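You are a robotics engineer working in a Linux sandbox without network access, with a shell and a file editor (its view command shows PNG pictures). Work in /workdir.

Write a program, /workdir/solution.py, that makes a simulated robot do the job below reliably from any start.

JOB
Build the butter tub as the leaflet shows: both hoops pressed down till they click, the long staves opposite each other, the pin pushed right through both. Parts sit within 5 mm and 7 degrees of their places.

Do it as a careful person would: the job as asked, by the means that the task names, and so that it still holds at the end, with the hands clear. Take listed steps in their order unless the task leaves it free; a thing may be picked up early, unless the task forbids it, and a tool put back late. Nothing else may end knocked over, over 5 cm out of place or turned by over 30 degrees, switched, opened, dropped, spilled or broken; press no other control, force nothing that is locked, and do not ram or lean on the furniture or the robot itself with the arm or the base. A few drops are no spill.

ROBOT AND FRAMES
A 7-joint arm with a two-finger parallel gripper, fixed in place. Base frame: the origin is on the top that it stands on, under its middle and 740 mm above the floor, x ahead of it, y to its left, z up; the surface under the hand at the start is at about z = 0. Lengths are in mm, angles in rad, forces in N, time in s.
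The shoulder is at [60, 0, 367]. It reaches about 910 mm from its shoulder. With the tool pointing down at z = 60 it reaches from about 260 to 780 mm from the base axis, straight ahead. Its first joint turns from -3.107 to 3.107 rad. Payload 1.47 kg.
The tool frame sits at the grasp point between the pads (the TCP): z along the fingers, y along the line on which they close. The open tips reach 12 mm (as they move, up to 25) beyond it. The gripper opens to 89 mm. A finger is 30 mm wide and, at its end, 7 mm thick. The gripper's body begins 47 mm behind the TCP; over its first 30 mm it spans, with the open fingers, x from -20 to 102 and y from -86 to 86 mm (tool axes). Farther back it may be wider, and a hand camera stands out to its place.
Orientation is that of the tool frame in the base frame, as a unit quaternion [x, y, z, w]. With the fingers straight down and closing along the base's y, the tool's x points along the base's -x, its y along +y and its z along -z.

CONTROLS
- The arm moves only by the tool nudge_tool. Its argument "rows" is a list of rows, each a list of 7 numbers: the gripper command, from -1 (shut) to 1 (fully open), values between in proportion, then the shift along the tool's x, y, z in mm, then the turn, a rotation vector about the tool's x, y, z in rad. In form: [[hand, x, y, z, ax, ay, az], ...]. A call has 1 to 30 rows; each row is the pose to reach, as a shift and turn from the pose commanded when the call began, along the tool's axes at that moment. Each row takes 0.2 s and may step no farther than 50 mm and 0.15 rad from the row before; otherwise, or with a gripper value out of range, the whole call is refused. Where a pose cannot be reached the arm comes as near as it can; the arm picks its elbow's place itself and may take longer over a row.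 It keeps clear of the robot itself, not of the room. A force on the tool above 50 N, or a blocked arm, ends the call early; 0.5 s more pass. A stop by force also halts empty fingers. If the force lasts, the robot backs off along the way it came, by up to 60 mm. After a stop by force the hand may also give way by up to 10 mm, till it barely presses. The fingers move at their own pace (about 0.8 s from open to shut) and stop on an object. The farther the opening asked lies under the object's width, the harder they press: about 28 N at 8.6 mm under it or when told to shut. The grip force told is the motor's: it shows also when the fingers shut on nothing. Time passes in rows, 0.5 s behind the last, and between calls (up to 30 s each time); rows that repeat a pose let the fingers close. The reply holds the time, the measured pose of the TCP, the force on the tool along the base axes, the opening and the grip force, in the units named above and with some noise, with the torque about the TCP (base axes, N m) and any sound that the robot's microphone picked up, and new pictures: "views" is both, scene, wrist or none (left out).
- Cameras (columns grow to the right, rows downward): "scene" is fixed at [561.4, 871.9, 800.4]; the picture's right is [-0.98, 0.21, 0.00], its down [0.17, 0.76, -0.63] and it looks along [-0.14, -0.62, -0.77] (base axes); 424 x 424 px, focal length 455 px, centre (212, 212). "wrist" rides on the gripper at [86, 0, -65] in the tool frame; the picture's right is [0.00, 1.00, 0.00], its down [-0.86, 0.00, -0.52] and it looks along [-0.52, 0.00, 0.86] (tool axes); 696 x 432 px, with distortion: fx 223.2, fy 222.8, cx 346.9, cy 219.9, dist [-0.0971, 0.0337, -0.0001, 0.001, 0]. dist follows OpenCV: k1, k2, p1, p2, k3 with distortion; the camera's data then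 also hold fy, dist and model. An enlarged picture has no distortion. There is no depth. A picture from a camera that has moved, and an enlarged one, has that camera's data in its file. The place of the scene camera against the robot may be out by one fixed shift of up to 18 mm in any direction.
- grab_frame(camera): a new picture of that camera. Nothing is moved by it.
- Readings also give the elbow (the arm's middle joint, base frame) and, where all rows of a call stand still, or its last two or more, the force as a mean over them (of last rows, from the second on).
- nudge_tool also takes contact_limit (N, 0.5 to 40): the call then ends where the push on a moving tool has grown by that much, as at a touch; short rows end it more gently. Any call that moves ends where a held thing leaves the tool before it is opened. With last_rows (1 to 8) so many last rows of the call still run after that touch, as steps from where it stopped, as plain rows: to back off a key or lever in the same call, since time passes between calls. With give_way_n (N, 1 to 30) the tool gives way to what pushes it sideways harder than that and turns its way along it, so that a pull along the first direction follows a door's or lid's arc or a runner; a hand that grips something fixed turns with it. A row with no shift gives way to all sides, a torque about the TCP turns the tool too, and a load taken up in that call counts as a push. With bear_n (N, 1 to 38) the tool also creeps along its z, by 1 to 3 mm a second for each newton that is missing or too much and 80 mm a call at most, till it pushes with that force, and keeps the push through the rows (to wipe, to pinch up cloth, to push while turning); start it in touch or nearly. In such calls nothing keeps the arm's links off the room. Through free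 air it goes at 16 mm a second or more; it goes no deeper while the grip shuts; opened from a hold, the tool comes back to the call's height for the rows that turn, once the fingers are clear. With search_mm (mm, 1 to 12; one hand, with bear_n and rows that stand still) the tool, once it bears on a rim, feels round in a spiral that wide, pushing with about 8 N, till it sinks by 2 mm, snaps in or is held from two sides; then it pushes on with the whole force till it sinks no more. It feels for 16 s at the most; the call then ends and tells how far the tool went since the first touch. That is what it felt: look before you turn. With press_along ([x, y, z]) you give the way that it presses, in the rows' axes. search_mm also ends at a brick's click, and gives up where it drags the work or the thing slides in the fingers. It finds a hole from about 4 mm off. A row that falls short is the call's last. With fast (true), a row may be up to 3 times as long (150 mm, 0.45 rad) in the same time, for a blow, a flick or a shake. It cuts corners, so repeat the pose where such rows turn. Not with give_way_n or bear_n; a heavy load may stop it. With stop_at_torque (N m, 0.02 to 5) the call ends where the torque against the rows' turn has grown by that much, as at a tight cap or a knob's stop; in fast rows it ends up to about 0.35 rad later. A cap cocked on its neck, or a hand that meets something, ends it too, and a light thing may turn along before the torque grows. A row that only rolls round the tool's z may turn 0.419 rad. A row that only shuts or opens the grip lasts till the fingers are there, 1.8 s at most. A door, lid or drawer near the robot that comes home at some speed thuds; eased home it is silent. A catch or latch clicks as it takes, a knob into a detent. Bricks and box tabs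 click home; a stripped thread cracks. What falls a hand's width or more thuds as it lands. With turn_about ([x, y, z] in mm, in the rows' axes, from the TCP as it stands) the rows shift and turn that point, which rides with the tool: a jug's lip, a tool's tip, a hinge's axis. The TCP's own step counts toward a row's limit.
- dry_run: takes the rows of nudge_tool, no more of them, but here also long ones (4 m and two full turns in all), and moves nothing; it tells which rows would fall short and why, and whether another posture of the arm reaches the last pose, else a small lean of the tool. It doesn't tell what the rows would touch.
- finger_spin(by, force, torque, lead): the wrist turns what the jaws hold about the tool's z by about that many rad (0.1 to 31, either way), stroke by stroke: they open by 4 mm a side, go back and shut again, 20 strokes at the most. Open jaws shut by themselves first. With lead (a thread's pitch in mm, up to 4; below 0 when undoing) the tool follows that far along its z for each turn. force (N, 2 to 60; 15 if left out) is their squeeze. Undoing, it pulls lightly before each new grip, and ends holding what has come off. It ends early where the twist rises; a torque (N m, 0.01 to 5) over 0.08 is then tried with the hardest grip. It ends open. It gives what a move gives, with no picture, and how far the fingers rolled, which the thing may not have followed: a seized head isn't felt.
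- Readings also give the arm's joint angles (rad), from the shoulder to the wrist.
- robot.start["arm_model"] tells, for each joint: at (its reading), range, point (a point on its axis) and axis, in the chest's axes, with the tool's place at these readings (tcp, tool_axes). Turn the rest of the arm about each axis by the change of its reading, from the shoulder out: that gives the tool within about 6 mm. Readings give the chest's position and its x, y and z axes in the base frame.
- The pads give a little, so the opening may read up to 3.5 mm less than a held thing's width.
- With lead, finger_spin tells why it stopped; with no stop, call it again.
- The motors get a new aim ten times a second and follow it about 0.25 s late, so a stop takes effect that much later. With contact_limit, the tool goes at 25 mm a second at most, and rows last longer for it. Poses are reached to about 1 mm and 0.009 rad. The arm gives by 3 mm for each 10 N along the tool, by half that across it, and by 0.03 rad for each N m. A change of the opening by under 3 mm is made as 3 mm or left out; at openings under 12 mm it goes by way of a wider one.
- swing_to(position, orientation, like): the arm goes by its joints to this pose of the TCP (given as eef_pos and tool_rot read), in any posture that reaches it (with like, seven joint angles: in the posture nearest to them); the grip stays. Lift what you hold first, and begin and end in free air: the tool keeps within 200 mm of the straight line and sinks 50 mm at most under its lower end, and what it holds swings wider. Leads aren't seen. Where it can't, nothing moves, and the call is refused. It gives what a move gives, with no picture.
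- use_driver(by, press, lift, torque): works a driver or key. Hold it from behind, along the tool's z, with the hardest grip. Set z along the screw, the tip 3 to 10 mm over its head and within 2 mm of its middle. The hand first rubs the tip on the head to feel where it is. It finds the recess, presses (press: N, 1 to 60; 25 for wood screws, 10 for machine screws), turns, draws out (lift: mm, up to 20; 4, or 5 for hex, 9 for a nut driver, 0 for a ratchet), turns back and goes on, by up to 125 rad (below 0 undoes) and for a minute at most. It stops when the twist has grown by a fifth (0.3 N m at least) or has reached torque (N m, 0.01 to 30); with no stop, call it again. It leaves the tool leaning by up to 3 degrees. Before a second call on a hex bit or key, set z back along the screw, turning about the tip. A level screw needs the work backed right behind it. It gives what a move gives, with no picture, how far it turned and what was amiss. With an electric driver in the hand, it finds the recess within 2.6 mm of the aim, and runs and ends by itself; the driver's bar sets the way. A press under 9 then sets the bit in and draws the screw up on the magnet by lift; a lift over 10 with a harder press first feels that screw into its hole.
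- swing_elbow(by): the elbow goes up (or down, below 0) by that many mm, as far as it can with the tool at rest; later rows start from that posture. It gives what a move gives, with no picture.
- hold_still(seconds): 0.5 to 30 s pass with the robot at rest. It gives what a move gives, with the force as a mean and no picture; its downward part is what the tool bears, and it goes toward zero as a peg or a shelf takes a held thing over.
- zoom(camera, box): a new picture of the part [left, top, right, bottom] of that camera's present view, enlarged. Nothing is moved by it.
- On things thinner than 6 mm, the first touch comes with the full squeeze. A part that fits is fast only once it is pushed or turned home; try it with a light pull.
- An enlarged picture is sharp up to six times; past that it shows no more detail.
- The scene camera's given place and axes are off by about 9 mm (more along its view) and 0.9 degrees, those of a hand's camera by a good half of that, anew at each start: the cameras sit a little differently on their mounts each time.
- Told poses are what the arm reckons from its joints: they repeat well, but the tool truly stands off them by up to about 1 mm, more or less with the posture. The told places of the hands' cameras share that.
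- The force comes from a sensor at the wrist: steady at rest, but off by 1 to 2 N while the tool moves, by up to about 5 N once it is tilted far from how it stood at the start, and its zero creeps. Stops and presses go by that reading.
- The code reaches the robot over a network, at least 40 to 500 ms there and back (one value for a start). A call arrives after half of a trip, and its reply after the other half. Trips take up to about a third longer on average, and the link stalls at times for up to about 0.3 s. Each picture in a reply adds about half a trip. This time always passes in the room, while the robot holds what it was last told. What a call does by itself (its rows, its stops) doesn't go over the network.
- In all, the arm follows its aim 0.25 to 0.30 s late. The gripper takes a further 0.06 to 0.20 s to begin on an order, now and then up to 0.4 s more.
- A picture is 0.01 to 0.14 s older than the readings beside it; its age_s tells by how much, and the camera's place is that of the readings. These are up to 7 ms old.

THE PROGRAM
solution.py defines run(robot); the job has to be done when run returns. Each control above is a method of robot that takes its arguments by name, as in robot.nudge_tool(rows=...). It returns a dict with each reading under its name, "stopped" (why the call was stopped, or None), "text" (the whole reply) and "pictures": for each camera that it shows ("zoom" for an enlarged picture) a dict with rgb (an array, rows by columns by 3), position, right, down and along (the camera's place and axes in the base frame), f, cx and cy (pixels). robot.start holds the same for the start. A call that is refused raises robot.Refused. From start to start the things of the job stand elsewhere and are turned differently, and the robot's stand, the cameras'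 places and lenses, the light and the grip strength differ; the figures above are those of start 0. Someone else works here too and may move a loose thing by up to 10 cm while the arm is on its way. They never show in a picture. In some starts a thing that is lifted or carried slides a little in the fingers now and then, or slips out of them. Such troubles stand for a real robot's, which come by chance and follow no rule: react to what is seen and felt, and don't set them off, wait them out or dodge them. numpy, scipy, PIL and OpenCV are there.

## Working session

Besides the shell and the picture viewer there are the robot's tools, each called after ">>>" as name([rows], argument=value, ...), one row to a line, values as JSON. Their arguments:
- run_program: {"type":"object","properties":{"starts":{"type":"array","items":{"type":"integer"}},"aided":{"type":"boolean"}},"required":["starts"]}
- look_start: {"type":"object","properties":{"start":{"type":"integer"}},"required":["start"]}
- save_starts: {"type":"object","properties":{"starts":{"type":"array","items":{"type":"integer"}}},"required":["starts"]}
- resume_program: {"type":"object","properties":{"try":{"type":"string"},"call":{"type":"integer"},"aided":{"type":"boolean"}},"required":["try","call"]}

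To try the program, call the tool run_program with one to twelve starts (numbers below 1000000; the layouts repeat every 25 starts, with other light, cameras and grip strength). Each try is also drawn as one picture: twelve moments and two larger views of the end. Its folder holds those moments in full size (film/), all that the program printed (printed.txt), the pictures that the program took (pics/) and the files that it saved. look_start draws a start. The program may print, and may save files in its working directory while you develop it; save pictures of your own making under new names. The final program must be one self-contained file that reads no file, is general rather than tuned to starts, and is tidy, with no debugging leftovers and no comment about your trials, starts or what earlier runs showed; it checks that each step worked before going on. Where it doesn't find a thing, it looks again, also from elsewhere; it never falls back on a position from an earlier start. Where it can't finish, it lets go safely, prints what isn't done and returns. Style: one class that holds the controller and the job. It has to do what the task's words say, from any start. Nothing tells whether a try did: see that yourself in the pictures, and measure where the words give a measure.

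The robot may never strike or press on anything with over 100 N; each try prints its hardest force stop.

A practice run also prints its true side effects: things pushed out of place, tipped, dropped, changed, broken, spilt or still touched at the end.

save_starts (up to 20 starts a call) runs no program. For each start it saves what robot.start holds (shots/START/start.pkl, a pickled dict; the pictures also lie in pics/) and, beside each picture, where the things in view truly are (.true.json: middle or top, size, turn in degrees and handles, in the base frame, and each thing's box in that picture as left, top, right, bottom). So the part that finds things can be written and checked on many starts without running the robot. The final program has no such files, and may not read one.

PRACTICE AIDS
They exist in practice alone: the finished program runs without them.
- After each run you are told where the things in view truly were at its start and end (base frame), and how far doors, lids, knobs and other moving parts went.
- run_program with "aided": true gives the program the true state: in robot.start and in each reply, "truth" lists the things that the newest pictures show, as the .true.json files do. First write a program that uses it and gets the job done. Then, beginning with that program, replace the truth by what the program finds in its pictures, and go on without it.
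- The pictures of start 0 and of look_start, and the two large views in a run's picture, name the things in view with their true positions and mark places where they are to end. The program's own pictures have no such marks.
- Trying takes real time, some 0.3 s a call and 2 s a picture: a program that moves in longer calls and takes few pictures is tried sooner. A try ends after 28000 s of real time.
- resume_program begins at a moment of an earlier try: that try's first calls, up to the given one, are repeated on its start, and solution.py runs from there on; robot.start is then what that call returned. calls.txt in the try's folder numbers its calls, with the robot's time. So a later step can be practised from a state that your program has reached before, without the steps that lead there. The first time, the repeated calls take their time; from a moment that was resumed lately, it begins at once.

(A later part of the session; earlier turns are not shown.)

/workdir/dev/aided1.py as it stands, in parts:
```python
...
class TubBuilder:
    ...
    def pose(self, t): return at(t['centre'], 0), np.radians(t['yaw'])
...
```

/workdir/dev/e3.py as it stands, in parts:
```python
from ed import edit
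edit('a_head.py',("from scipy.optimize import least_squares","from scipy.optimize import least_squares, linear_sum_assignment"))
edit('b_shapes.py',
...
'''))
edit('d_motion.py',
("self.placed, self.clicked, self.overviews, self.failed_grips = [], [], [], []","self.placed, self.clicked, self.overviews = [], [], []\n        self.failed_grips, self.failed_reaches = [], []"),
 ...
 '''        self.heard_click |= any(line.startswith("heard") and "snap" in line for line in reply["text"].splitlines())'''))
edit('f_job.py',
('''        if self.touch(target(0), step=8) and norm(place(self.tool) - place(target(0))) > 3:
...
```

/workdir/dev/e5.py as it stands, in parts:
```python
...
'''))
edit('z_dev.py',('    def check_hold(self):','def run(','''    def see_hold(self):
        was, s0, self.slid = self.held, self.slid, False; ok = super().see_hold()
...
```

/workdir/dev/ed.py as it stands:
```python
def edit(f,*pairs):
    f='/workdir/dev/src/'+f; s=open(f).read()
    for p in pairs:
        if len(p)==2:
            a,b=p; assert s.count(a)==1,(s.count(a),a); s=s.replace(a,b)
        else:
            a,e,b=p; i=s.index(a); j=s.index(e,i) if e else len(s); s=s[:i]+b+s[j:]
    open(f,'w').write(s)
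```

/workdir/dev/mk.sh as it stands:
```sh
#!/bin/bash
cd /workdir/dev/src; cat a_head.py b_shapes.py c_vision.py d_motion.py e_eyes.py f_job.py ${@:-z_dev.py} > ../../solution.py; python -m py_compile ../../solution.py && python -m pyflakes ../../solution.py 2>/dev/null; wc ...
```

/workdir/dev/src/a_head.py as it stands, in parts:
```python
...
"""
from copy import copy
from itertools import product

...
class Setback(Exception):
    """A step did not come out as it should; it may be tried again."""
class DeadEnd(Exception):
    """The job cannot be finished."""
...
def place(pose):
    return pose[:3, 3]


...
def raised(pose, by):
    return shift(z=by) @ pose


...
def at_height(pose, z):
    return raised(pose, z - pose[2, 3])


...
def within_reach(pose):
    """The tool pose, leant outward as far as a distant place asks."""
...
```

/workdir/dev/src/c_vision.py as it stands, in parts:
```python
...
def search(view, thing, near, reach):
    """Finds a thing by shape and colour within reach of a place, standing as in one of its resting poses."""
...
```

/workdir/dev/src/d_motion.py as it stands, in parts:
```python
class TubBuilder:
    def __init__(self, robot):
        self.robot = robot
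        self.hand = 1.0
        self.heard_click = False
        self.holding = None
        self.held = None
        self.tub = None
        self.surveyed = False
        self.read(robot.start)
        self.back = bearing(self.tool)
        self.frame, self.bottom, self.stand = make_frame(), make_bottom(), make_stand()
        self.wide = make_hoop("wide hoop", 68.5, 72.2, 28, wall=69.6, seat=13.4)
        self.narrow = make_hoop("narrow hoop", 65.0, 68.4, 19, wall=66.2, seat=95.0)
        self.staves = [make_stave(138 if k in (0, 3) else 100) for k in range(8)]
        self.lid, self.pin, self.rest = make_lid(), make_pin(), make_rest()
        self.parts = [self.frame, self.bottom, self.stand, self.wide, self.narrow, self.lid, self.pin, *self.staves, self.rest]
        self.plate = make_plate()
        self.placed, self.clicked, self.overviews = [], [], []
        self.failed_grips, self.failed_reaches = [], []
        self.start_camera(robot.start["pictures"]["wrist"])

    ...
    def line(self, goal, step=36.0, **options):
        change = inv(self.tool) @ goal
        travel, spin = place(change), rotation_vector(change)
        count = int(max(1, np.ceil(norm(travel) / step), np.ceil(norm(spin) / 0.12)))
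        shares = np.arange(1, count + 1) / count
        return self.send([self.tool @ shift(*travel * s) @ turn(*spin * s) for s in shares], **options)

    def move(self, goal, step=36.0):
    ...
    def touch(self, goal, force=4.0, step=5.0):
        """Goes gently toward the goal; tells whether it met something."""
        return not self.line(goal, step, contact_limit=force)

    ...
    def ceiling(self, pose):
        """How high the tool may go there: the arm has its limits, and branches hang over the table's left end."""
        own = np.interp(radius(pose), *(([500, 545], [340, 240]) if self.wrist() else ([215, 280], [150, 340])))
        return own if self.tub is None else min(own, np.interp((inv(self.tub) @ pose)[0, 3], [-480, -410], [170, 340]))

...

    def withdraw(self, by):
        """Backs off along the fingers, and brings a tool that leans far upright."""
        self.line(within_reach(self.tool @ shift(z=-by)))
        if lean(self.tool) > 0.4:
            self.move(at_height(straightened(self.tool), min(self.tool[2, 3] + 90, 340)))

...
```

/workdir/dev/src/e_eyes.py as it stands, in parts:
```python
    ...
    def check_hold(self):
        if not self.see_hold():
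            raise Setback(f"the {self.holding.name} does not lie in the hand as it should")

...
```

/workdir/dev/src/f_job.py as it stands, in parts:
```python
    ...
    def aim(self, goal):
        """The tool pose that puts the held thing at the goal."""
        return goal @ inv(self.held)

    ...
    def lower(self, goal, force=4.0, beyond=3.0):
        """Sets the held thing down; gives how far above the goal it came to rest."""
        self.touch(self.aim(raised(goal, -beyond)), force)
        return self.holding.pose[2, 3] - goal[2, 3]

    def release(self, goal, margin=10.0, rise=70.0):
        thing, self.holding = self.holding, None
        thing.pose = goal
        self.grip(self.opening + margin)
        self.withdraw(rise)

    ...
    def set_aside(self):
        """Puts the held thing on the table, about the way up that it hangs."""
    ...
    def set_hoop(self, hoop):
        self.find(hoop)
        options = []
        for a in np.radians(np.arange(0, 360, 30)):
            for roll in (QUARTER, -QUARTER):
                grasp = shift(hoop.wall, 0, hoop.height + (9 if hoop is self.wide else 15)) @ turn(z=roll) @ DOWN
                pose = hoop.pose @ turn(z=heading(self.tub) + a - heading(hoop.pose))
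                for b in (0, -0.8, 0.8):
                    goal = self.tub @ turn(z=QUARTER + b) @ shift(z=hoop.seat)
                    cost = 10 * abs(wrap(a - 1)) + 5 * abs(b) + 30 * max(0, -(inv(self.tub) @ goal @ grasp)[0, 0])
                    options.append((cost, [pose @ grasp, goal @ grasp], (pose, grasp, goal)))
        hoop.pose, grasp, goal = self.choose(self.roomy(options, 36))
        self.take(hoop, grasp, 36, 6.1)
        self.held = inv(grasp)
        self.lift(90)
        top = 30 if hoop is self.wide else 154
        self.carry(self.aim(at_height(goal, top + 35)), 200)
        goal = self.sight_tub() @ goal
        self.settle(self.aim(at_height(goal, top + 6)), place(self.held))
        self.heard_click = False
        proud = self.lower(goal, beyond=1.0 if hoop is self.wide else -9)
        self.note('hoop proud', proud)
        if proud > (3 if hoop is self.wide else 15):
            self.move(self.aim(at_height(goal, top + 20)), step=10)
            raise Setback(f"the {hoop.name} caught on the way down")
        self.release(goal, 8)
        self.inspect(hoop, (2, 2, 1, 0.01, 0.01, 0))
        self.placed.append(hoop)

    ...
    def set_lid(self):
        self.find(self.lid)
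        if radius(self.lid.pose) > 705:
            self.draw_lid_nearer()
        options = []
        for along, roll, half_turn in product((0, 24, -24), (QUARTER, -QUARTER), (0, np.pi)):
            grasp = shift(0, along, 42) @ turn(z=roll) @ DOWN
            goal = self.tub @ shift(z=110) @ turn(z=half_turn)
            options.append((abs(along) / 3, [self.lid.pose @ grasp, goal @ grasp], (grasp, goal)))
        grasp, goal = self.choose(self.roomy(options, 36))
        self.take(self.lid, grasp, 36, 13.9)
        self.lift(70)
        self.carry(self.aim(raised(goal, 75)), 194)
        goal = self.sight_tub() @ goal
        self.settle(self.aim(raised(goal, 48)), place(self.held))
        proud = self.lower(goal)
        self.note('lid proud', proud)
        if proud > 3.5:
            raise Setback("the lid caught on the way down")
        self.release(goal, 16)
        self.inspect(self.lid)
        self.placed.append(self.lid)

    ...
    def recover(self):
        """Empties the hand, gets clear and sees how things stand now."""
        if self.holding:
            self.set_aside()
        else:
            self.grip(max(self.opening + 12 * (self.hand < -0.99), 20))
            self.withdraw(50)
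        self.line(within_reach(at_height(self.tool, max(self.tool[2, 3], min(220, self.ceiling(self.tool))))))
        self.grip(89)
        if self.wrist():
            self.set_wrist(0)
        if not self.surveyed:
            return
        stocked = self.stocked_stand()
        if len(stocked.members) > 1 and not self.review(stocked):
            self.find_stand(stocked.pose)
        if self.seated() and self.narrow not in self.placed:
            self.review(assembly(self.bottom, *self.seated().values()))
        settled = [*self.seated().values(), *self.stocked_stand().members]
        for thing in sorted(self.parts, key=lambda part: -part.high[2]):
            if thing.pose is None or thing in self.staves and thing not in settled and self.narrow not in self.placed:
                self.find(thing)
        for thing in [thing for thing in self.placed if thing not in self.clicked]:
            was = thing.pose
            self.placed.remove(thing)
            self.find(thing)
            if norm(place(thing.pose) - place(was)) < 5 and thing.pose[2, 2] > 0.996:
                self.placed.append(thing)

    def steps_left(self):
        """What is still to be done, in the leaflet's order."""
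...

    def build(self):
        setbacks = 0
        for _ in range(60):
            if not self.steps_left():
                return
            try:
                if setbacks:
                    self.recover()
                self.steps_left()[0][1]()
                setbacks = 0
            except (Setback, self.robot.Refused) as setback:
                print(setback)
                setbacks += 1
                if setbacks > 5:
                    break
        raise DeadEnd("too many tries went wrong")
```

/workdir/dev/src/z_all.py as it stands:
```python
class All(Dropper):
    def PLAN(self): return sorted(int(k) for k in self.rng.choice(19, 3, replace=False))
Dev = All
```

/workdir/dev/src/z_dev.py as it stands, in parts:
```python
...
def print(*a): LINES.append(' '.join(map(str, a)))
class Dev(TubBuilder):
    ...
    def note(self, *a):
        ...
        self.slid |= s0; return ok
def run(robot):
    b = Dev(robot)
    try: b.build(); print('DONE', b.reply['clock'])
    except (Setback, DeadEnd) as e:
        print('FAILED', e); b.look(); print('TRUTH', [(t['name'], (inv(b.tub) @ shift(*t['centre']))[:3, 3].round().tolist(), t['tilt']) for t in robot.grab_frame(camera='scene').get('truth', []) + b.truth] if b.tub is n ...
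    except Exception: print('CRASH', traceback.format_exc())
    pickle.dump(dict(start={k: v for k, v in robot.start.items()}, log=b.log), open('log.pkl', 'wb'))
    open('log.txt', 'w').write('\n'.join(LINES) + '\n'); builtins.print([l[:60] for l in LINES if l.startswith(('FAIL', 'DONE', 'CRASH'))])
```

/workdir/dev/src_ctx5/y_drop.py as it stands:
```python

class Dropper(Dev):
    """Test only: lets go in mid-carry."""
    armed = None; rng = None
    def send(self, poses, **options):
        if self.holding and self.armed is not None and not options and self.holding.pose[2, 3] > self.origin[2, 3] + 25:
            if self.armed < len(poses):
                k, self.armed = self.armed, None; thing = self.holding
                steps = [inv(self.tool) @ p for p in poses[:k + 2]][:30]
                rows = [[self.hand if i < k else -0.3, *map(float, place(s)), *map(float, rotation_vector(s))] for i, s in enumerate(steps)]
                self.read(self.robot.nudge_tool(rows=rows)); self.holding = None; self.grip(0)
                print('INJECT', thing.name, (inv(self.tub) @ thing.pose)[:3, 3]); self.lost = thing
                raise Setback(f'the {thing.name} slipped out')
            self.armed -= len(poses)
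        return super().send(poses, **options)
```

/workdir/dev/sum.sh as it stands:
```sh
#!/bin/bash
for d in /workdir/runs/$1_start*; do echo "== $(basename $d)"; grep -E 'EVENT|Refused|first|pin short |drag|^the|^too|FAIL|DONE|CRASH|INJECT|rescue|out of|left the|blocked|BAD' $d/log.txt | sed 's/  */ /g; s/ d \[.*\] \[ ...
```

```bash
cd /workdir; dev/sum.sh 067 110; cat runs/067_start414/printed.txt | tail; grep -c 'swing refused' runs/067_*/log.txt
```

```text
== 067_start402
 [75 t569] first 2.3 [-0.2, 0.3, 0.7]| [135 t1028] drag [-80.6 -59.8 -0. ] [2.0, 2.6, 5.8]| [136 t1029] still tub lid 0.08 err [ 10.6 -20.1 -0. ] tilt 0/0 BAD| [154 t1160] hold locking pin 0.62 0.62 0.72 err [-0.1 -0.7 8.1] tilt 0/23 BAD| [154 t1166] pin short 154.1 [0.3, 0.4, 0.1]|the pin caught on the way in| [155 t1170] hold locking pin 0.64 0.64 0.7 err [-0. -0.8 8.3] tilt 0/23 BAD|EVENT slide locking pin [-1.4 0.5 1.1] 6.0| [163 t1291] pin short -0.41 [0.6, 0.7, 0.3]|DONE 1293.5|
== 067_start407
EVENT slide short stave [ 0.1 -0.1 6.1] -0.0|EVENT slide tub lid [-1.3 -0.1 0.6] 4.0| [142 t992] pin short -0.29 [-0.3, -0.5, -0.4]|DONE 994.5|
== 067_start409
EVENT slide locking pin [ 2.8 -0.1 -0.4] -0.0|EVENT slide short stave [0.4 0.2 5.6] -0.0| [142 t964] pin short -0.53 [0.0, 0.5, 0.0]|DONE 966.5|
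== 067_start410
 [150 t1000] pin short -0.41 [-0.1, 0.0, -0.9]|DONE 1001.8|
== 067_start411
EVENT slide long stave [ 0. -0. 4.1] -0.0|the lid caught on the way down|EVENT slide tub lid [-0.1 -0.2 4.2] -0.0|EVENT slide tub lid [ 0.1 -0. 5.3] -0.0|the lid caught on the way down|EVENT slide tub lid [-0. 0. 5.4] 0.0| [163 t965] hold locking pin 0.67 0.67 0.79 err [ 0.6 -0.2 4.2] tilt 0/23 BAD| [163 t970] pin short 153.05 [-2.3, 0.5, -0.2]|the pin caught on the way in| [164 t973] hold locking pin 0.63 0.63 0.72 err [ 0. -0.6 3.1] tilt 0/23 BAD| [165 t978] hold locking pin 0.67 0.67 0.76 err [ 0.6 -0.2 3.3] tilt 2/23 BAD| [167 t991] ear long stave 0.49 err [ 3.2 4.6 -1.4] tilt 1/2 BAD| [172 t1030] pin short -0.06 [-0.3, -0.2, -0.3]|DONE 1032.1|
== 067_start412
 [142 t1008] pin short 0.49 [-0.9, -0.4, -0.1]|DONE 1010.5|
== 067_start413
 [39 t245] track wide hoop 0.02 err [-4.1 74.8 -0. ] tilt 0/0 BAD|the wide hoop is no longer where it was| [43 t283] still wide hoop 0.03 err [-10.6 87.2 -0. ] tilt 0/0 BAD|EVENT slide locking pin [-0.2 0.5 1. ] 2.0| [129 t910] hold narrow hoop 0.53 0.25 0.53 err [-1.5 1.1 -5.3] tilt 2/5 BAD|EVENT slide narrow hoop [-1.8 0.2 13.4] -1.0| [141 t1030] track locking pin 0.57 err [ 4.4 -0. 0.2] tilt 1/22 BAD| [142 t1038] hold locking pin 0.43 0.43 0.54 err [4.4 0. 0.1] tilt 1/23 BAD|EVENT slide locking pin [-3.5 0.4 3.4] -1.0| [158 t1161] pin short -0.63 [0.2, 0.3, 0.8]|DONE 1163.9|
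== 067_start414
EVENT slide short stave [-0. -0.6 6.2] -0.0| [136 t955] drag [-35.3 -18. -0. ] [1.9, 2.0, 6.7]| [139 t964] track tub lid 0.08 err [-61.1 18.7 -0. ] tilt 0/0 BAD|the tub lid is no longer where it was| [140 t970] still tub lid 0.07 err [-46.1 20.2 -0. ] tilt 0/0 BAD| [158 t1105] pin short -0.18 [-1.4, -0.2, 0.9]|DONE 1107.9|
['DONE 1107.9']
runs/067_start402/log.txt:0
runs/067_start407/log.txt:0
runs/067_start409/log.txt:0
runs/067_start410/log.txt:0
runs/067_start411/log.txt:0
runs/067_start412/log.txt:0
runs/067_start413/log.txt:0
runs/067_start414/log.txt:0
```

View /workdir/runs/067_start414/film.png

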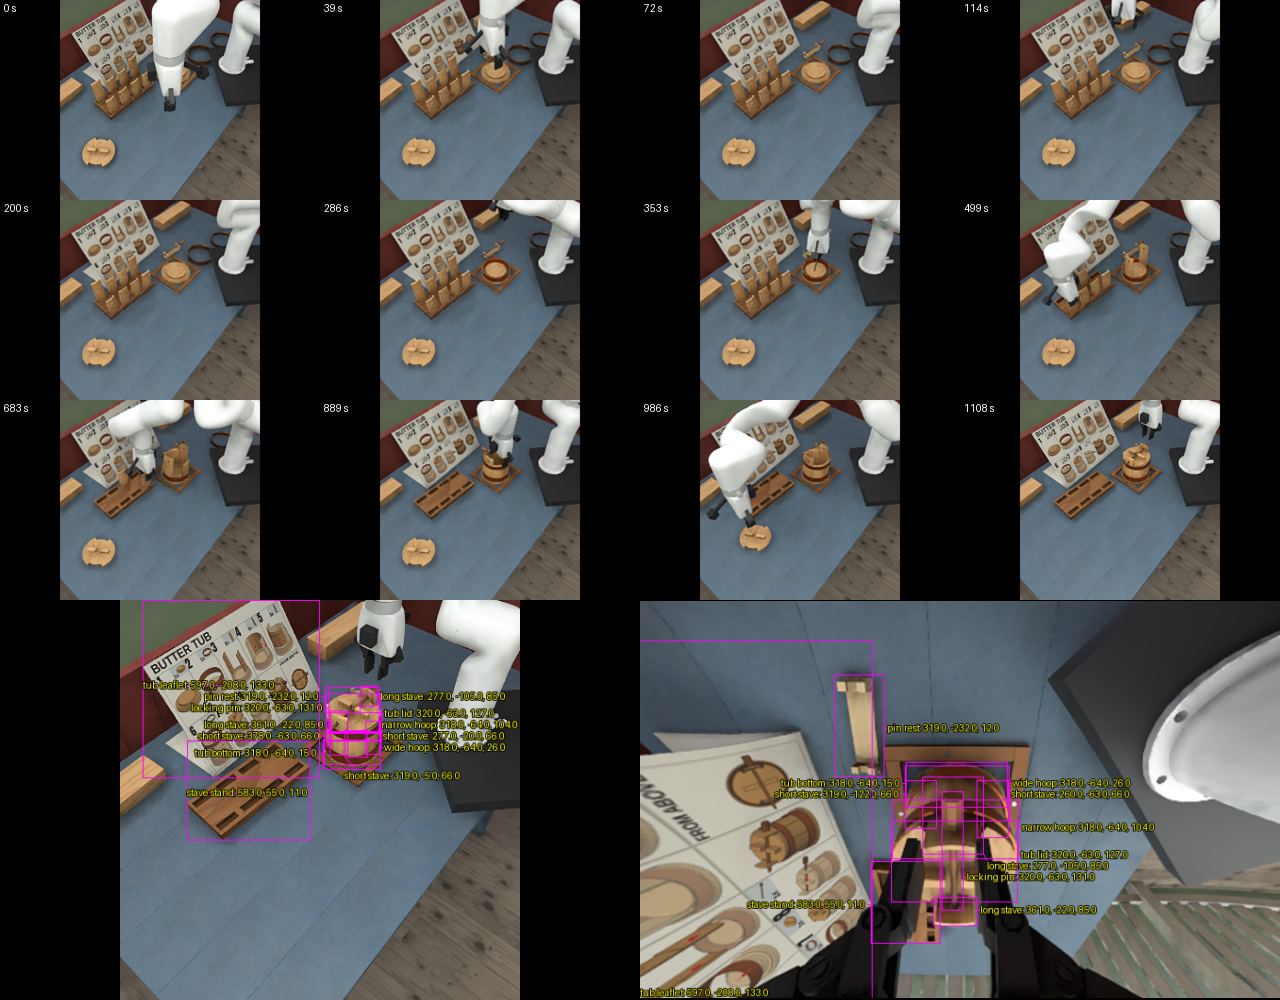

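```bash
cd /workdir; python - <<'E'
import glob,re,numpy as np
rows=[]
for f in sorted(glob.glob('runs/05[6-9]_*/log.txt')+glob.glob('runs/06*_*/log.txt')):
    for l in open(f):
        m=re.search(r'hold locking pin d \[(.*?)\] \[(.*?)\] ([\d.]+) ([\d.]+) ([\d.]+) err \[(.*?)\]',l)
        if m:
            e=np.array(m[6].split(),float); d=np.array(m[1].split(),float); r=np.array(m[2].split(),float)
            rows.append((float(m[5])-float(m[4]),float(m[4]),float(m[5]),e,d,r,f[5:17]))
rows.sort(key=lambda r:-r[0])
print(len(rows))
for r in rows[:36]: print('%.2f %.2f %.2f'%r[:3],r[3],r[4],r[5],r[6])
print('big err low diff'); 
for r in rows[36:]:
    if abs(r[3][2])>2: print('%.2f %.2f %.2f'%r[:3],r[3],r[4],r[5],r[6])
E
grep -n -B3 -A8 'lid caught' runs/067_start411/log.txt | cut -c1-150 | head -40
```

```text
314
0.23 0.49 0.72 [ 1.2 -0.8  2.3] [1.7 0.4 3.4] [-1.  -1.2  0.5] 058_start419
0.18 0.49 0.67 [ 1.8 -0.1  1. ] [ 2.9  0.  -0.3] [ 0.7 -0.2  0.2] 058_start421
0.17 0.64 0.81 [-1.1  0.1 -0.1] [-0.3  0.3 -1.6] [-1.   2.3  0. ] 067_start413
0.17 0.47 0.64 [ 0.1  0.  -0.6] [-3.8 -0.3 -2.9] [0.3 1.3 0. ] 067_start413
0.16 0.64 0.80 [-2.8  0.2  2. ] [-2.2  0.2  1.9] [-1.3  0.5  0.3] 059_start419
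0.16 0.48 0.64 [-0.1  1.  -0.6] [ 2.   0.5 -1.5] [ 0.6  0.8 -0.3] 064_start405
0.16 0.45 0.61 [-0.6 -0.1 -0.5] [ 0.1 -0.4 -1.3] [-0.8  6.6  0.3] 058_start422
0.15 0.60 0.75 [-3.3  0.2  1.8] [0.4 0.3 0.3] [-0.5  3.2  0.3] 059_start419
0.15 0.60 0.75 [ 0.3 -0.4 -1.6] [-0.  -0.3 -9.9] [ 0.3 -6.2 -0. ] 067_start402
0.15 0.61 0.76 [-1.3  0.2  0.1] [-2.6  0.1  0.4] [ 0.5 -0.4 -0.1] 067_start409
0.14 0.51 0.65 [0.8 0.1 0.9] [-0.2 -0.3 -3.8] [1. 9. 0.] 063_start424
0.14 0.46 0.60 [1.1 0.5 1.2] [-0.  -0.2 -1.5] [-0.7  4.7  0.1] 059_start424
0.13 0.50 0.63 [ 0.3  1.3 -1.3] [ 0.1  0.4 -2.3] [-0.2  2.9 -0.2] 058_start408
0.13 0.63 0.76 [-0.8  0.6 -0.2] [-2.7 -0.1  1.1] [ 1.7 -0.8 -0.1] 059_start422
0.13 0.61 0.74 [-1.4 -0.8 -0.3] [-0.8 -0.  -2.5] [-0.7  3.3  0.2] 064_start400
0.12 0.64 0.76 [ 0.2  0.4 -0.2] [ 0.  -0.3  0.2] [-0.  -0.1  0.3] 058_start419
0.12 0.58 0.70 [-1.8  0.8  2. ] [-3.  -0.3  2.2] [0.3 0.6 0.4] 058_start419
0.12 0.67 0.79 [ 0.6 -0.2  4.2] [ 0.1 -0.2 -0.4] [-0.  -0.1 -0.1] 067_start411
0.11 0.43 0.54 [4.4 0.  0.1] [0.3 0.3 0.4] [ 0.   0.2 -0.5] 067_start413
0.10 0.49 0.59 [0.6 0.8 1.5] [-0.2  0.5 -0.2] [0.  0.3 0. ] 058_start408
0.10 0.62 0.72 [-0.1 -0.7  8.1] [-0.2 -0.4 -0.1] [-0.  -0.2  0. ] 067_start402
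0.09 0.62 0.71 [-1.3 -1.   0.3] [-0.6 -0.1 -0.4] [-0.   0.1  0.1] 058_start417
0.09 0.55 0.64 [0.7 0.5 1.6] [-0.2  0.   0. ] [0.  0.2 0. ] 058_start421
0.09 0.63 0.72 [ 0.  -0.6  3.1] [ 0.2 -0.1 -0.6] [-0.  -0.2 -0.2] 067_start411
0.09 0.67 0.76 [ 0.6 -0.2  3.3] [ 0.2 -0.3 -0.6] [-0.  -0.2  0. ] 067_start411
0.08 0.54 0.62 [0.3 0.1 1.5] [-0.3  0.1  0.1] [0.  0.1 0. ] 058_start421
0.08 0.53 0.61 [ 0.1 -0.7  0.1] [0.  0.  0.3] [ 0.  -0.3 -0. ] 064_start406
0.08 0.52 0.60 [0.2 0.1 0.2] [0.1 0.1 0.4] [ 0.  -0.5 -0. ] 064_start406
0.08 0.53 0.61 [-0.6  0.4 -0.4] [-0.7 -0.2 -0.3] [-0.   0.3  0.1] 066_start401
0.08 0.62 0.70 [0.2 0.6 0.6] [0.1 0.3 0.2] [ 0.  -0.2 -0. ] 067_start407
0.07 0.58 0.65 [0.4 0.1 1.6] [-0.2  0.1  0. ] [0.  0.2 0. ] 058_start421
0.07 0.56 0.63 [0.7 0.1 1.9] [-0.2  0.1  0.1] [0.  0.2 0. ] 058_start421
0.07 0.53 0.60 [-1.1  0.  -0.7] [ 0.3 -0.2 -0.1] [-0.   0.2  0. ] 064_start401
0.07 0.68 0.75 [-0.2 -0.3 -0.2] [-0.2 -0.5 -0.5] [-0.   0.5 -0.1] 064_start403
0.07 0.55 0.62 [ 0.4 -1.1  0.3] [ 0.5 -0.2 -0.2] [-0.   0.1 -0.1] 067_start411
0.07 0.56 0.63 [ 0.9 -0.6  0.4] [ 0.6 -0.3 -0.3] [-0.   0.2  0.1] 067_start411
big err low diff
0.06 0.69 0.75 [2.6 0.8 7.3] [-0.1  0.1 -0.3] [ 0.  -0.2  0.2] 058_start419
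0.06 0.64 0.70 [-0.  -0.8  8.3] [-0.2 -0.4  0. ] [-0.  -0.2  0. ] 067_start402
0.04 0.54 0.58 [-0.1 -0.4  2.1] [-0.1  0.1  0.3] [ 0.  -0.1  0.1] 058_start421
0.02 0.65 0.67 [2.8 0.7 3.5] [0.  0.2 0. ] [ 0.  -0.  -0.2] 058_start419
0.01 0.71 0.72 [-1.5  2.2  2.1] [-0.   0.1 -0.1] [ 0.  -0.  -0.1] 059_start419
216-  [139 t833] hold tub lid d [-0.  -0.   0.1] [-0.1 -0.1  0.1] 0.76 0.76 0.77 err [-0.8  0.3 -0.5] tilt 0/0
217-  [140 t833] tub [-0.2 -0. ] 0.55
218-  [140 t840] lid proud 4.39
219:the lid caught on the way down
220-RECOVER at [  0.2  -0.1 156.9]
221-  [141 t842] hold tub lid d [ 0.2  0.1 -4.2] [ 0. -0. -0.] 0.74 0.63 0.74 err [-1.1  0.3 -0.2] tilt 0/0
222-EVENT slide tub lid [-0.1 -0.2  4.2] -0.0
223-  [141 t842] spot [360.  40.] 3.51 363.81
224-  [142 t848] hold tub lid d [-0.1 -0.  -5.3] [0.1 0.1 0. ] 0.76 0.31 0.76 err [-0.   1.4 -0.6] tilt 0/0
225-EVENT slide tub lid [ 0.1 -0.   5.3] -0.0
226-  [143 t858] still tub lid d [ 0.2 -0.9  0. ] [ 0.  0. -0.] 0.83 err [ 0.4  0.3 -0. ] tilt 0/0
227-  [143 t858] choose 0.0 0
--
231-  [147 t878] hold tub lid d [-0. -0.  0.] [ 0.1  0.1 -0. ] 0.76 0.76 0.76 err [-0.1  0.2  0.1] tilt 0/0
232-  [148 t878] tub [-0.5  0. ] 0.54
233-  [148 t885] lid proud 6.01
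234:the lid caught on the way down
235-RECOVER at [ -0.2   0.8 157.8]
236-  [149 t887] hold tub lid d [-0.  -0.1 -5.4] [-0.2 -0.   0.1] 0.76 0.4 0.76 err [-0.6  0.8  0.2] tilt 0/0
237-EVENT slide tub lid [-0.   0.   5.4] 0.0
238-  [149 t887] spot [360.  40.] 3.51 363.81
239-  [150 t894] hold tub lid d [-0.   0.1 -0.1] [ 0.1  0.1 -0.1] 0.78 0.78 0.78 err [0.3 1.6 0. ] tilt 0/0
240-  [151 t902] still tub lid d [-0.  -0.6  0. ] [0. 0. 0.] 0.8 err [ 0.2  0.6 -0. ] tilt 0/0
241-  [151 t902] choose 0.0 0
242-  [152 t906] track tub lid d [-0.4 -0.   0. ] [0.  0.  0.1] 0.81 err [-0.1  0.6 -0. ] tilt 0/0
```

```bash
cd /workdir/dev; cat > /tmp/e.py <<'E'
import sys; sys.path.insert(0,'/workdir/dev')
from ed import edit
edit('a_head.py',("from copy import copy\n","from contextlib import suppress\nfrom copy import copy\n"))
edit('f_job.py',
 ('''    def release(self, goal''','''    def seat(self, goal, allowance, beyond=3.0):
        """Lowers the held thing into its place. If it seems to stop short, it may only have slid in the fingers."""
        if self.lower(goal, 4, beyond) > allowance:
            self.note('first', self.holding.name, self.holding.pose[2, 3] - goal[2, 3])
            self.check_hold()
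            if self.lower(goal, 5, beyond) > allowance:
                self.move(self.aim(raised(goal, 45)), step=10)
                raise Setback(f"the {self.holding.name} caught on the way down")

    def release(self, goal'''),
 ("        proud = self.lower(goal, beyond=1.0","        self.release(goal, 8)","        self.seat(goal, *((3, 1) if hoop is self.wide else (15, -9)))\n"),
 ("        proud = self.lower(goal)\n","        self.release(goal, 16)","        self.seat(goal, 3.5)\n"),
 ("        self.line(within_reach(at_height(self.tool, max(self.tool[2, 3], min(220, self.ceiling(self.tool))))))\n","        self.rise(220)\n"),
 ("    def build(self):",None,'''    def work(self):
        """Takes the steps one by one; after a setback, it goes on from how things then stand."""
        setbacks = 0
        for _ in range(80):
            if not self.steps_left():
                return
            try:
                if setbacks:
                    self.recover()
                self.steps_left()[0][1]()
                setbacks = 0
            except self.mishaps as mishap:
                print(f"Setback: {mishap}")
                setbacks += 1
                if setbacks > 7:
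                    break
        raise DeadEnd("too many tries went wrong")

    def build(self):
        try:
            self.work()
        except DeadEnd as reason:
            print(f"Giving up: {reason}")
        if self.holding:
            with suppress(*self.mishaps):
                self.set_aside()
        with suppress(*self.mishaps):
            if self.holding:
                self.touch(at_height(self.tool, 30))
                self.release(self.holding.pose)
            self.rise(300)
        left = [words for words, _ in self.steps_left()]
        print(f"Not done: {', '.join(left)}." if left else "The tub is built.")
'''))
edit('d_motion.py',
 ("    def withdraw(self, by):",'''    def rise(self, height):
        self.line(within_reach(at_height(self.tool, max(self.tool[2, 3], min(height, self.ceiling(self.tool))))))

    def withdraw(self, by):'''),
 ("        self.robot = robot\n","        self.robot = robot\n        self.mishaps = Setback, robot.Refused\n"))
edit('z_dev.py',
 ("    try: b.build(); print('DONE', b.reply['clock'])\n    except (Setback, DeadEnd) as e:\n        print('FAILED', e);","    try:\n        b.build()\n        if b.steps_left(): raise DeadEnd(b.steps_left()[0][0])\n        print('DONE', b.reply['clock'])\n    except (Setback, DeadEnd) as e:\n        print('FAILED', e);"))
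open('/workdir/dev/src/z_final.py','w').write('''

def run(robot):
    TubBuilder(robot).build()
''')
E
python /tmp/e.py; sed -i 's/|^the|^too|/|^Setback|^Giving|/' sum.sh
cat > final.sh <<'E'
#!/bin/bash
cd /workdir/dev/src; cat a_head.py b_shapes.py c_vision.py d_motion.py e_eyes.py f_job.py z_final.py | grep -v 'self\.note(' > ../../solution.py; python -m py_compile ../../solution.py && python -m pyflakes ../../solution.py; wc -l ../../solution.py; awk 'length>130' ../../solution.py | wc -l
E
chmod +x final.sh; ./final.sh
```

```text
1626 ../../solution.py
3
python3.13: No module named pyflakes
```

>>> run_program(starts=[516])

```text
start 516: the program ran to its end; ended at 1615 s after 855 calls; force stops 0; side effects: none; picture: runs/068_start516/film.png
truly, at the start (base frame, mm): long stave middle [700.0, 107.0, 77.0], turned -144.0 degrees; short stave middle [647.0, 180.0, 58.0], turned -144.0 degrees; short stave middle [590.0, 138.0, 58.0], turned -144.0 degrees; short stave middle [534.0, 97.0, 58.0], turned -144.0 degrees; long stave middle [531.0, -17.0, 77.0], turned -144.0 degrees; short stave middle [478.0, 55.0, 58.0], turned -144.0 degrees; short stave middle [644.0, 66.0, 58.0], turned -144.0 degrees; short stave middle [587.0, 24.0, 58.0], turned -144.0 degrees; tub lid middle [792.0, 286.0, 17.0], turned 56.0 degrees; locking pin middle [272.0, -418.0, 7.0], turned 49.0 degrees; wide hoop middle [187.0, -181.0, 14.0], turned -128.0 degrees; narrow hoop middle [68.0, -327.0, 10.0], turned -139.0 degrees
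truly, at the end (base frame, mm): long stave middle [361.0, -22.0, 85.0], turned 134.0 degrees; short stave middle [360.0, -106.0, 66.0], turned 45.0 degrees; short stave middle [277.0, -22.0, 66.0], turned -136.0 degrees; short stave middle [260.0, -63.0, 66.0], turned -90.0 degrees; long stave middle [277.0, -106.0, 85.0], turned -45.0 degrees; short stave middle [319.0, -4.0, 66.0], turned -180.0 degrees; short stave middle [319.0, -123.0, 66.0], turned 0.0 degrees; tub lid middle [319.0, -63.0, 127.0], turned -135.0 degrees; locking pin middle [321.0, -64.0, 131.0], turned -135.0 degrees; wide hoop middle [318.0, -64.0, 26.0], turned -98.0 degrees; narrow hoop middle [318.0, -64.0, 104.0], turned -111.0 degrees; tub bottom middle [318.0, -64.0, 15.0], turned -135.0 degrees; pin rest middle [248.0, -304.0, 12.0], turned -135.0 degrees; tub leaflet middle [587.0, -222.0, 133.0], turned -139.0 degrees
Setback: the short stave slipped out
Setback: the fingers did not get down to the short stave
The tub is built.
```

```bash
cd /workdir/dev; cp ../solution.py /workdir/dev/solution_v1.py; ./mk.sh z_dev.py y_drop.py z_all.py
```

```text
1723 ../../solution.py
```

>>> run_program(starts=[525,528,533,535,536,538], aided=true)

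```text
start 525: the program ran to its end; ended at 1585 s after 892 calls; force stops 0; side effects: none; picture: runs/069_start525/film.png
truly, at the start (base frame, mm): long stave middle [648.0, 208.0, 77.0], turned -136.0 degrees; short stave middle [585.0, 272.0, 58.0], turned -136.0 degrees; short stave middle [535.0, 224.0, 58.0], turned -136.0 degrees; short stave middle [485.0, 175.0, 58.0], turned -136.0 degrees; long stave middle [498.0, 61.0, 77.0], turned -136.0 degrees; short stave middle [435.0, 126.0, 58.0], turned -136.0 degrees; short stave middle [598.0, 159.0, 58.0], turned -136.0 degrees; short stave middle [548.0, 110.0, 58.0], turned -136.0 degrees; tub lid middle [602.0, 479.0, 17.0], turned 97.0 degrees; locking pin middle [264.0, -239.0, 22.0], turned -115.0 degrees; wide hoop middle [180.0, -138.0, 14.0], turned -134.0 degrees; narrow hoop middle [12.0, -265.0, 10.0], turned -172.0 degrees; tub bottom middle [318.0, 7.0, 15.0], turned -135.0 degrees; stave stand middle [541.0, 167.0, 11.0], turned -136.0 degrees; tub leaflet middle [598.0, -89.0, 133.0], turned -132.0 degrees
truly, at the end (base frame, mm): long stave middle [362.0, 49.0, 85.0], turned 135.0 degrees; short stave middle [319.0, 66.0, 66.0], turned 180.0 degrees; short stave middle [259.0, 7.0, 66.0], turned -90.0 degrees; long stave middle [277.0, -34.0, 85.0], turned -45.0 degrees; short stave middle [318.0, -52.0, 66.0], turned 0.0 degrees; short stave middle [360.0, -35.0, 66.0], turned 45.0 degrees; short stave middle [277.0, 50.0, 66.0], turned -136.0 degrees; tub lid middle [319.0, 7.0, 127.0], turned -135.0 degrees; locking pin middle [319.0, 8.0, 131.0], turned -136.0 degrees; wide hoop middle [319.0, 7.0, 26.0], turned -105.0 degrees; narrow hoop middle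 [319.0, 7.0, 104.0], turned -142.0 degrees; tub bottom middle [319.0, 7.0, 15.0], turned -135.0 degrees; pin rest middle [264.0, -236.0, 12.0], turned -115.0 degrees; tub leaflet middle [598.0, -89.0, 133.0], turned -132.0 degrees
['DONE 1584.8']

start 528: the program ran to its end; ended at 2642 s after 1529 calls; force stops 0; side effects: none; picture: runs/069_start528/film.png
truly, at the start (base frame, mm): long stave middle [559.0, 129.0, 77.0], turned -138.0 degrees; short stave middle [499.0, 195.0, 58.0], turned -138.0 degrees; short stave middle [447.0, 149.0, 58.0], turned -138.0 degrees; short stave middle [395.0, 102.0, 58.0], turned -138.0 degrees; long stave middle [403.0, -12.0, 77.0], turned -138.0 degrees; short stave middle [342.0, 55.0, 58.0], turned -138.0 degrees; short stave middle [507.0, 82.0, 58.0], turned -138.0 degrees; short stave middle [455.0, 35.0, 58.0], turned -138.0 degrees; tub lid middle [740.0, 252.0, 17.0], turned -28.0 degrees; locking pin middle [166.0, -378.0, 22.0], turned -135.0 degrees; wide hoop middle [135.0, -228.0, 14.0], turned -148.0 degrees; narrow hoop middle [-54.0, -325.0, 10.0], turned -125.0 degrees; stave stand middle [450.0, 92.0, 11.0], turned -138.0 degrees
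truly, at the end (base frame, mm): long stave middle [326.0, -57.0, 85.0], turned 134.0 degrees; short stave middle [284.0, -158.0, 66.0], turned -1.0 degrees; short stave middle [242.0, -57.0, 66.0], turned -134.0 degrees; short stave middle [225.0, -99.0, 66.0], turned -90.0 degrees; long stave middle [242.0, -141.0, 85.0], turned -46.0 degrees; short stave middle [285.0, -41.0, 66.0], turned 180.0 degrees; short stave middle [326.0, -141.0, 66.0], turned 45.0 degrees; short stave middle [342.0, -99.0, 66.0], turned 90.0 degrees; tub lid middle [740.0, 252.0, 17.0], turned -28.0 degrees; locking pin middle [284.0, -99.0, 121.0], turned -45.0 degrees; wide hoop middle [283.0, -99.0, 26.0], turned -119.0 degrees; narrow hoop middle [285.0, -99.0, 104.0], turned 47.0 degrees; tub bottom middle [283.0, -99.0, 15.0], turned -135.0 degrees; tub leaflet middle [553.0, -191.0, 133.0], turned -144.0 degrees; stave stand middle [450.0, 92.0, 11.0], turned -138.0 degrees; pin rest middle [168.0, -376.0, 12.0], turned -135.0 degrees
['FAILED press the narrow hoop home']

start 533: the program ran to its end; ended at 1594 s after 1043 calls; force stops 0; side effects: none; picture: runs/069_start533/film.png
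truly, at the start (base frame, mm): long stave middle [516.0, 169.0, 77.0], turned -150.0 degrees; short stave middle [471.0, 247.0, 58.0], turned -150.0 degrees; short stave middle [411.0, 212.0, 58.0], turned -150.0 degrees; short stave middle [350.0, 177.0, 58.0], turned -150.0 degrees; long stave middle [334.0, 65.0, 77.0], turned -150.0 degrees; short stave middle [289.0, 143.0, 58.0], turned -150.0 degrees; short stave middle [455.0, 134.0, 58.0], turned -150.0 degrees; short stave middle [394.0, 99.0, 58.0], turned -150.0 degrees; tub lid middle [679.0, 145.0, 17.0], turned 45.0 degrees; locking pin middle [231.0, -357.0, 22.0], turned -112.0 degrees; wide hoop middle [143.0, -235.0, 14.0], turned -130.0 degrees; narrow hoop middle [-44.0, -295.0, 10.0], turned -129.0 degrees; tub leaflet middle [522.0, -183.0, 133.0], turned -143.0 degrees; tub bottom middle [283.0, -99.0, 15.0], turned -135.0 degrees; stave stand middle [402.0, 156.0, 11.0], turned -150.0 degrees
truly, at the end (base frame, mm): long stave middle [240.0, -141.0, 85.0], turned -45.0 degrees; short stave middle [283.0, -158.0, 66.0], turned 0.0 degrees; short stave middle [325.0, -141.0, 66.0], turned 45.0 degrees; long stave middle [325.0, -57.0, 85.0], turned 135.0 degrees; short stave middle [225.0, -99.0, 66.0], turned -90.0 degrees; short stave middle [284.0, -41.0, 66.0], turned -180.0 degrees; short stave middle [241.0, -57.0, 66.0], turned -136.0 degrees; tub lid middle [284.0, -99.0, 127.0], turned -135.0 degrees; locking pin middle [283.0, -100.0, 131.0], turned -136.0 degrees; wide hoop middle [283.0, -100.0, 26.0], turned -100.0 degrees; narrow hoop middle [283.0, -100.0, 104.0], turned -98.0 degrees; tub bottom middle [283.0, -100.0, 15.0], turned -135.0 degrees; pin rest middle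 [232.0, -355.0, 12.0], turned -112.0 degrees; tub leaflet middle [559.0, -232.0, 133.0], turned -132.0 degrees
['DONE 1594.3']

start 535: the program ran to its end; ended at 2325 s after 1470 calls; force stops 0; side effects: none; picture: runs/069_start535/film.png
truly, at the start (base frame, mm): long stave middle [306.0, 323.0, 77.0], turned -90.0 degrees; short stave middle [216.0, 324.0, 58.0], turned -90.0 degrees; short stave middle [215.0, 254.0, 58.0], turned -90.0 degrees; short stave middle [215.0, 184.0, 58.0], turned -90.0 degrees; long stave middle [304.0, 113.0, 77.0], turned -90.0 degrees; short stave middle [215.0, 114.0, 58.0], turned -90.0 degrees; short stave middle [305.0, 253.0, 58.0], turned -90.0 degrees; short stave middle [305.0, 183.0, 58.0], turned -90.0 degrees; tub lid middle [285.0, 489.0, 17.0], turned 68.0 degrees; locking pin middle [462.0, -257.0, 22.0], turned -53.0 degrees; wide hoop middle [182.0, -260.0, 14.0], turned -85.0 degrees; narrow hoop middle [191.0, -462.0, 10.0], turned -95.0 degrees; tub leaflet middle [548.0, 74.0, 133.0], turned -93.0 degrees; tub bottom middle [270.0, -70.0, 15.0], turned -90.0 degrees; stave stand middle [260.0, 219.0, 11.0], turned -90.0 degrees; pin rest middle [460.0, -255.0, 12.0], turned -53.0 degrees
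truly, at the end (base frame, mm): long stave middle [271.0, -130.0, 85.0], turned 0.0 degrees; short stave middle [312.0, -112.0, 66.0], turned 45.0 degrees; short stave middle [330.0, -70.0, 66.0], turned 91.0 degrees; long stave middle [271.0, -11.0, 85.0], turned 180.0 degrees; short stave middle [229.0, -112.0, 66.0], turned -45.0 degrees; short stave middle [211.0, -71.0, 66.0], turned -90.0 degrees; tub lid middle [271.0, -70.0, 127.0], turned -90.0 degrees; locking pin middle [271.0, -71.0, 131.0], turned -90.0 degrees; wide hoop middle [270.0, -71.0, 26.0], turned -55.0 degrees; narrow hoop middle [270.0, -71.0, 104.0], turned -65.0 degrees; tub bottom middle [270.0, -71.0, 15.0], turned -90.0 degrees; pin rest middle [471.0, -266.0, 12.0], turned -51.0 degrees; tub leaflet middle [598.0, 74.0, 133.0], turned -93.0 degrees
['DONE 2324.9']

start 536: the program ran to its end; ended at 1429 s after 914 calls; force stops 0; side effects: none; picture: runs/069_start536/film.png
truly, at the start (base frame, mm): long stave middle [611.0, -315.0, 77.0], turned 178.0 degrees; short stave middle [614.0, -225.0, 58.0], turned 178.0 degrees; short stave middle [544.0, -222.0, 58.0], turned 178.0 degrees; short stave middle [474.0, -220.0, 58.0], turned 178.0 degrees; long stave middle [401.0, -308.0, 77.0], turned 178.0 degrees; short stave middle [404.0, -218.0, 58.0], turned 178.0 degrees; short stave middle [541.0, -312.0, 58.0], turned 178.0 degrees; short stave middle [471.0, -310.0, 58.0], turned 178.0 degrees; tub lid middle [691.0, -57.0, 17.0], turned 99.0 degrees; locking pin middle [35.0, -372.0, 22.0], turned -177.0 degrees; wide hoop middle [40.0, -239.0, 14.0], turned 155.0 degrees; narrow hoop middle [-177.0, -233.0, 10.0], turned 166.0 degrees;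 tub bottom middle [230.0, -270.0, 15.0], turned 180.0 degrees; tub leaflet middle [296.0, -538.0, 133.0], turned 176.0 degrees; stave stand middle [507.0, -266.0, 11.0], turned 178.0 degrees; pin rest middle [38.0, -372.0, 12.0], turned -177.0 degrees
truly, at the end (base frame, mm): long stave middle [288.0, -269.0, 85.0], turned 90.0 degrees; short stave middle [-156.0, -476.0, 7.0], turned 162.0 degrees; short stave middle [271.0, -311.0, 66.0], turned 45.0 degrees; short stave middle [229.0, -211.0, 66.0], turned 180.0 degrees; long stave middle [170.0, -271.0, 85.0], turned -90.0 degrees; short stave middle [188.0, -229.0, 66.0], turned -135.0 degrees; short stave middle [230.0, -330.0, 66.0], turned -1.0 degrees; short stave middle [189.0, -312.0, 66.0], turned -46.0 degrees; tub lid middle [691.0, -57.0, 17.0], turned 99.0 degrees; locking pin middle [36.0, -372.0, 22.0], turned -178.0 degrees; wide hoop middle [230.0, -270.0, 26.0], turned -176.0 degrees; narrow hoop middle [-177.0, -233.0, 10.0], turned 166.0 degrees; juniper billet middle [-150.0, -590.0, 28.0], turned 178.0 degrees; pin rest middle [38.0, -373.0, 12.0], turned -177.0 degrees
['FAILED set the staves']

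start 538: the program ran to its end; ended at 1408 s after 867 calls; force stops 1, the hardest at 58 N; side effects: none; picture: runs/069_start538/film.png
truly, at the start (base frame, mm): long stave middle [319.0, 496.0, 77.0], turned -78.0 degrees; short stave middle [231.0, 478.0, 58.0], turned -78.0 degrees; short stave middle [245.0, 410.0, 58.0], turned -78.0 degrees; short stave middle [259.0, 341.0, 58.0], turned -78.0 degrees; long stave middle [361.0, 291.0, 77.0], turned -78.0 degrees; short stave middle [273.0, 273.0, 58.0], turned -78.0 degrees; short stave middle [333.0, 428.0, 58.0], turned -78.0 degrees; short stave middle [347.0, 359.0, 58.0], turned -78.0 degrees; tub lid middle [150.0, 625.0, 17.0], turned 9.0 degrees; locking pin middle [357.0, -90.0, 22.0], turned -99.0 degrees; wide hoop middle [206.0, -46.0, 14.0], turned -99.0 degrees; narrow hoop middle [157.0, -268.0, 10.0], turned -59.0 degrees; stave stand middle [295.0, 385.0, 11.0], turned -78.0 degrees; tub bottom middle [270.0, 130.0, 15.0], turned -90.0 degrees; tub leaflet middle [564.0, 236.0, 133.0], turned -90.0 degrees
truly, at the end (base frame, mm): long stave middle [271.0, 190.0, 85.0], turned 180.0 degrees; short stave middle [229.0, 173.0, 66.0], turned -136.0 degrees; short stave middle [313.0, 173.0, 66.0], turned 135.0 degrees; short stave middle [327.0, 130.0, 66.0], turned 92.0 degrees; long stave middle [271.0, 71.0, 85.0], turned 1.0 degrees; short stave middle [312.0, 88.0, 66.0], turned 44.0 degrees; short stave middle [230.0, 92.0, 67.0], turned -48.0 degrees; short stave middle [209.0, 133.0, 67.0], turned -91.0 degrees; tub lid middle [150.0, 625.0, 17.0], turned 9.0 degrees; locking pin middle [357.0, -91.0, 22.0], turned -99.0 degrees; wide hoop middle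 [270.0, 130.0, 26.0], turned -67.0 degrees; narrow hoop middle [282.0, 105.0, 96.0], turned -24.0 degrees; tub bottom middle [270.0, 130.0, 15.0], turned -90.0 degrees; stave stand middle [295.0, 385.0, 11.0], turned -78.0 degrees; pin rest middle [357.0, -87.0, 12.0], turned -99.0 degrees
['FAILED set the staves']
```

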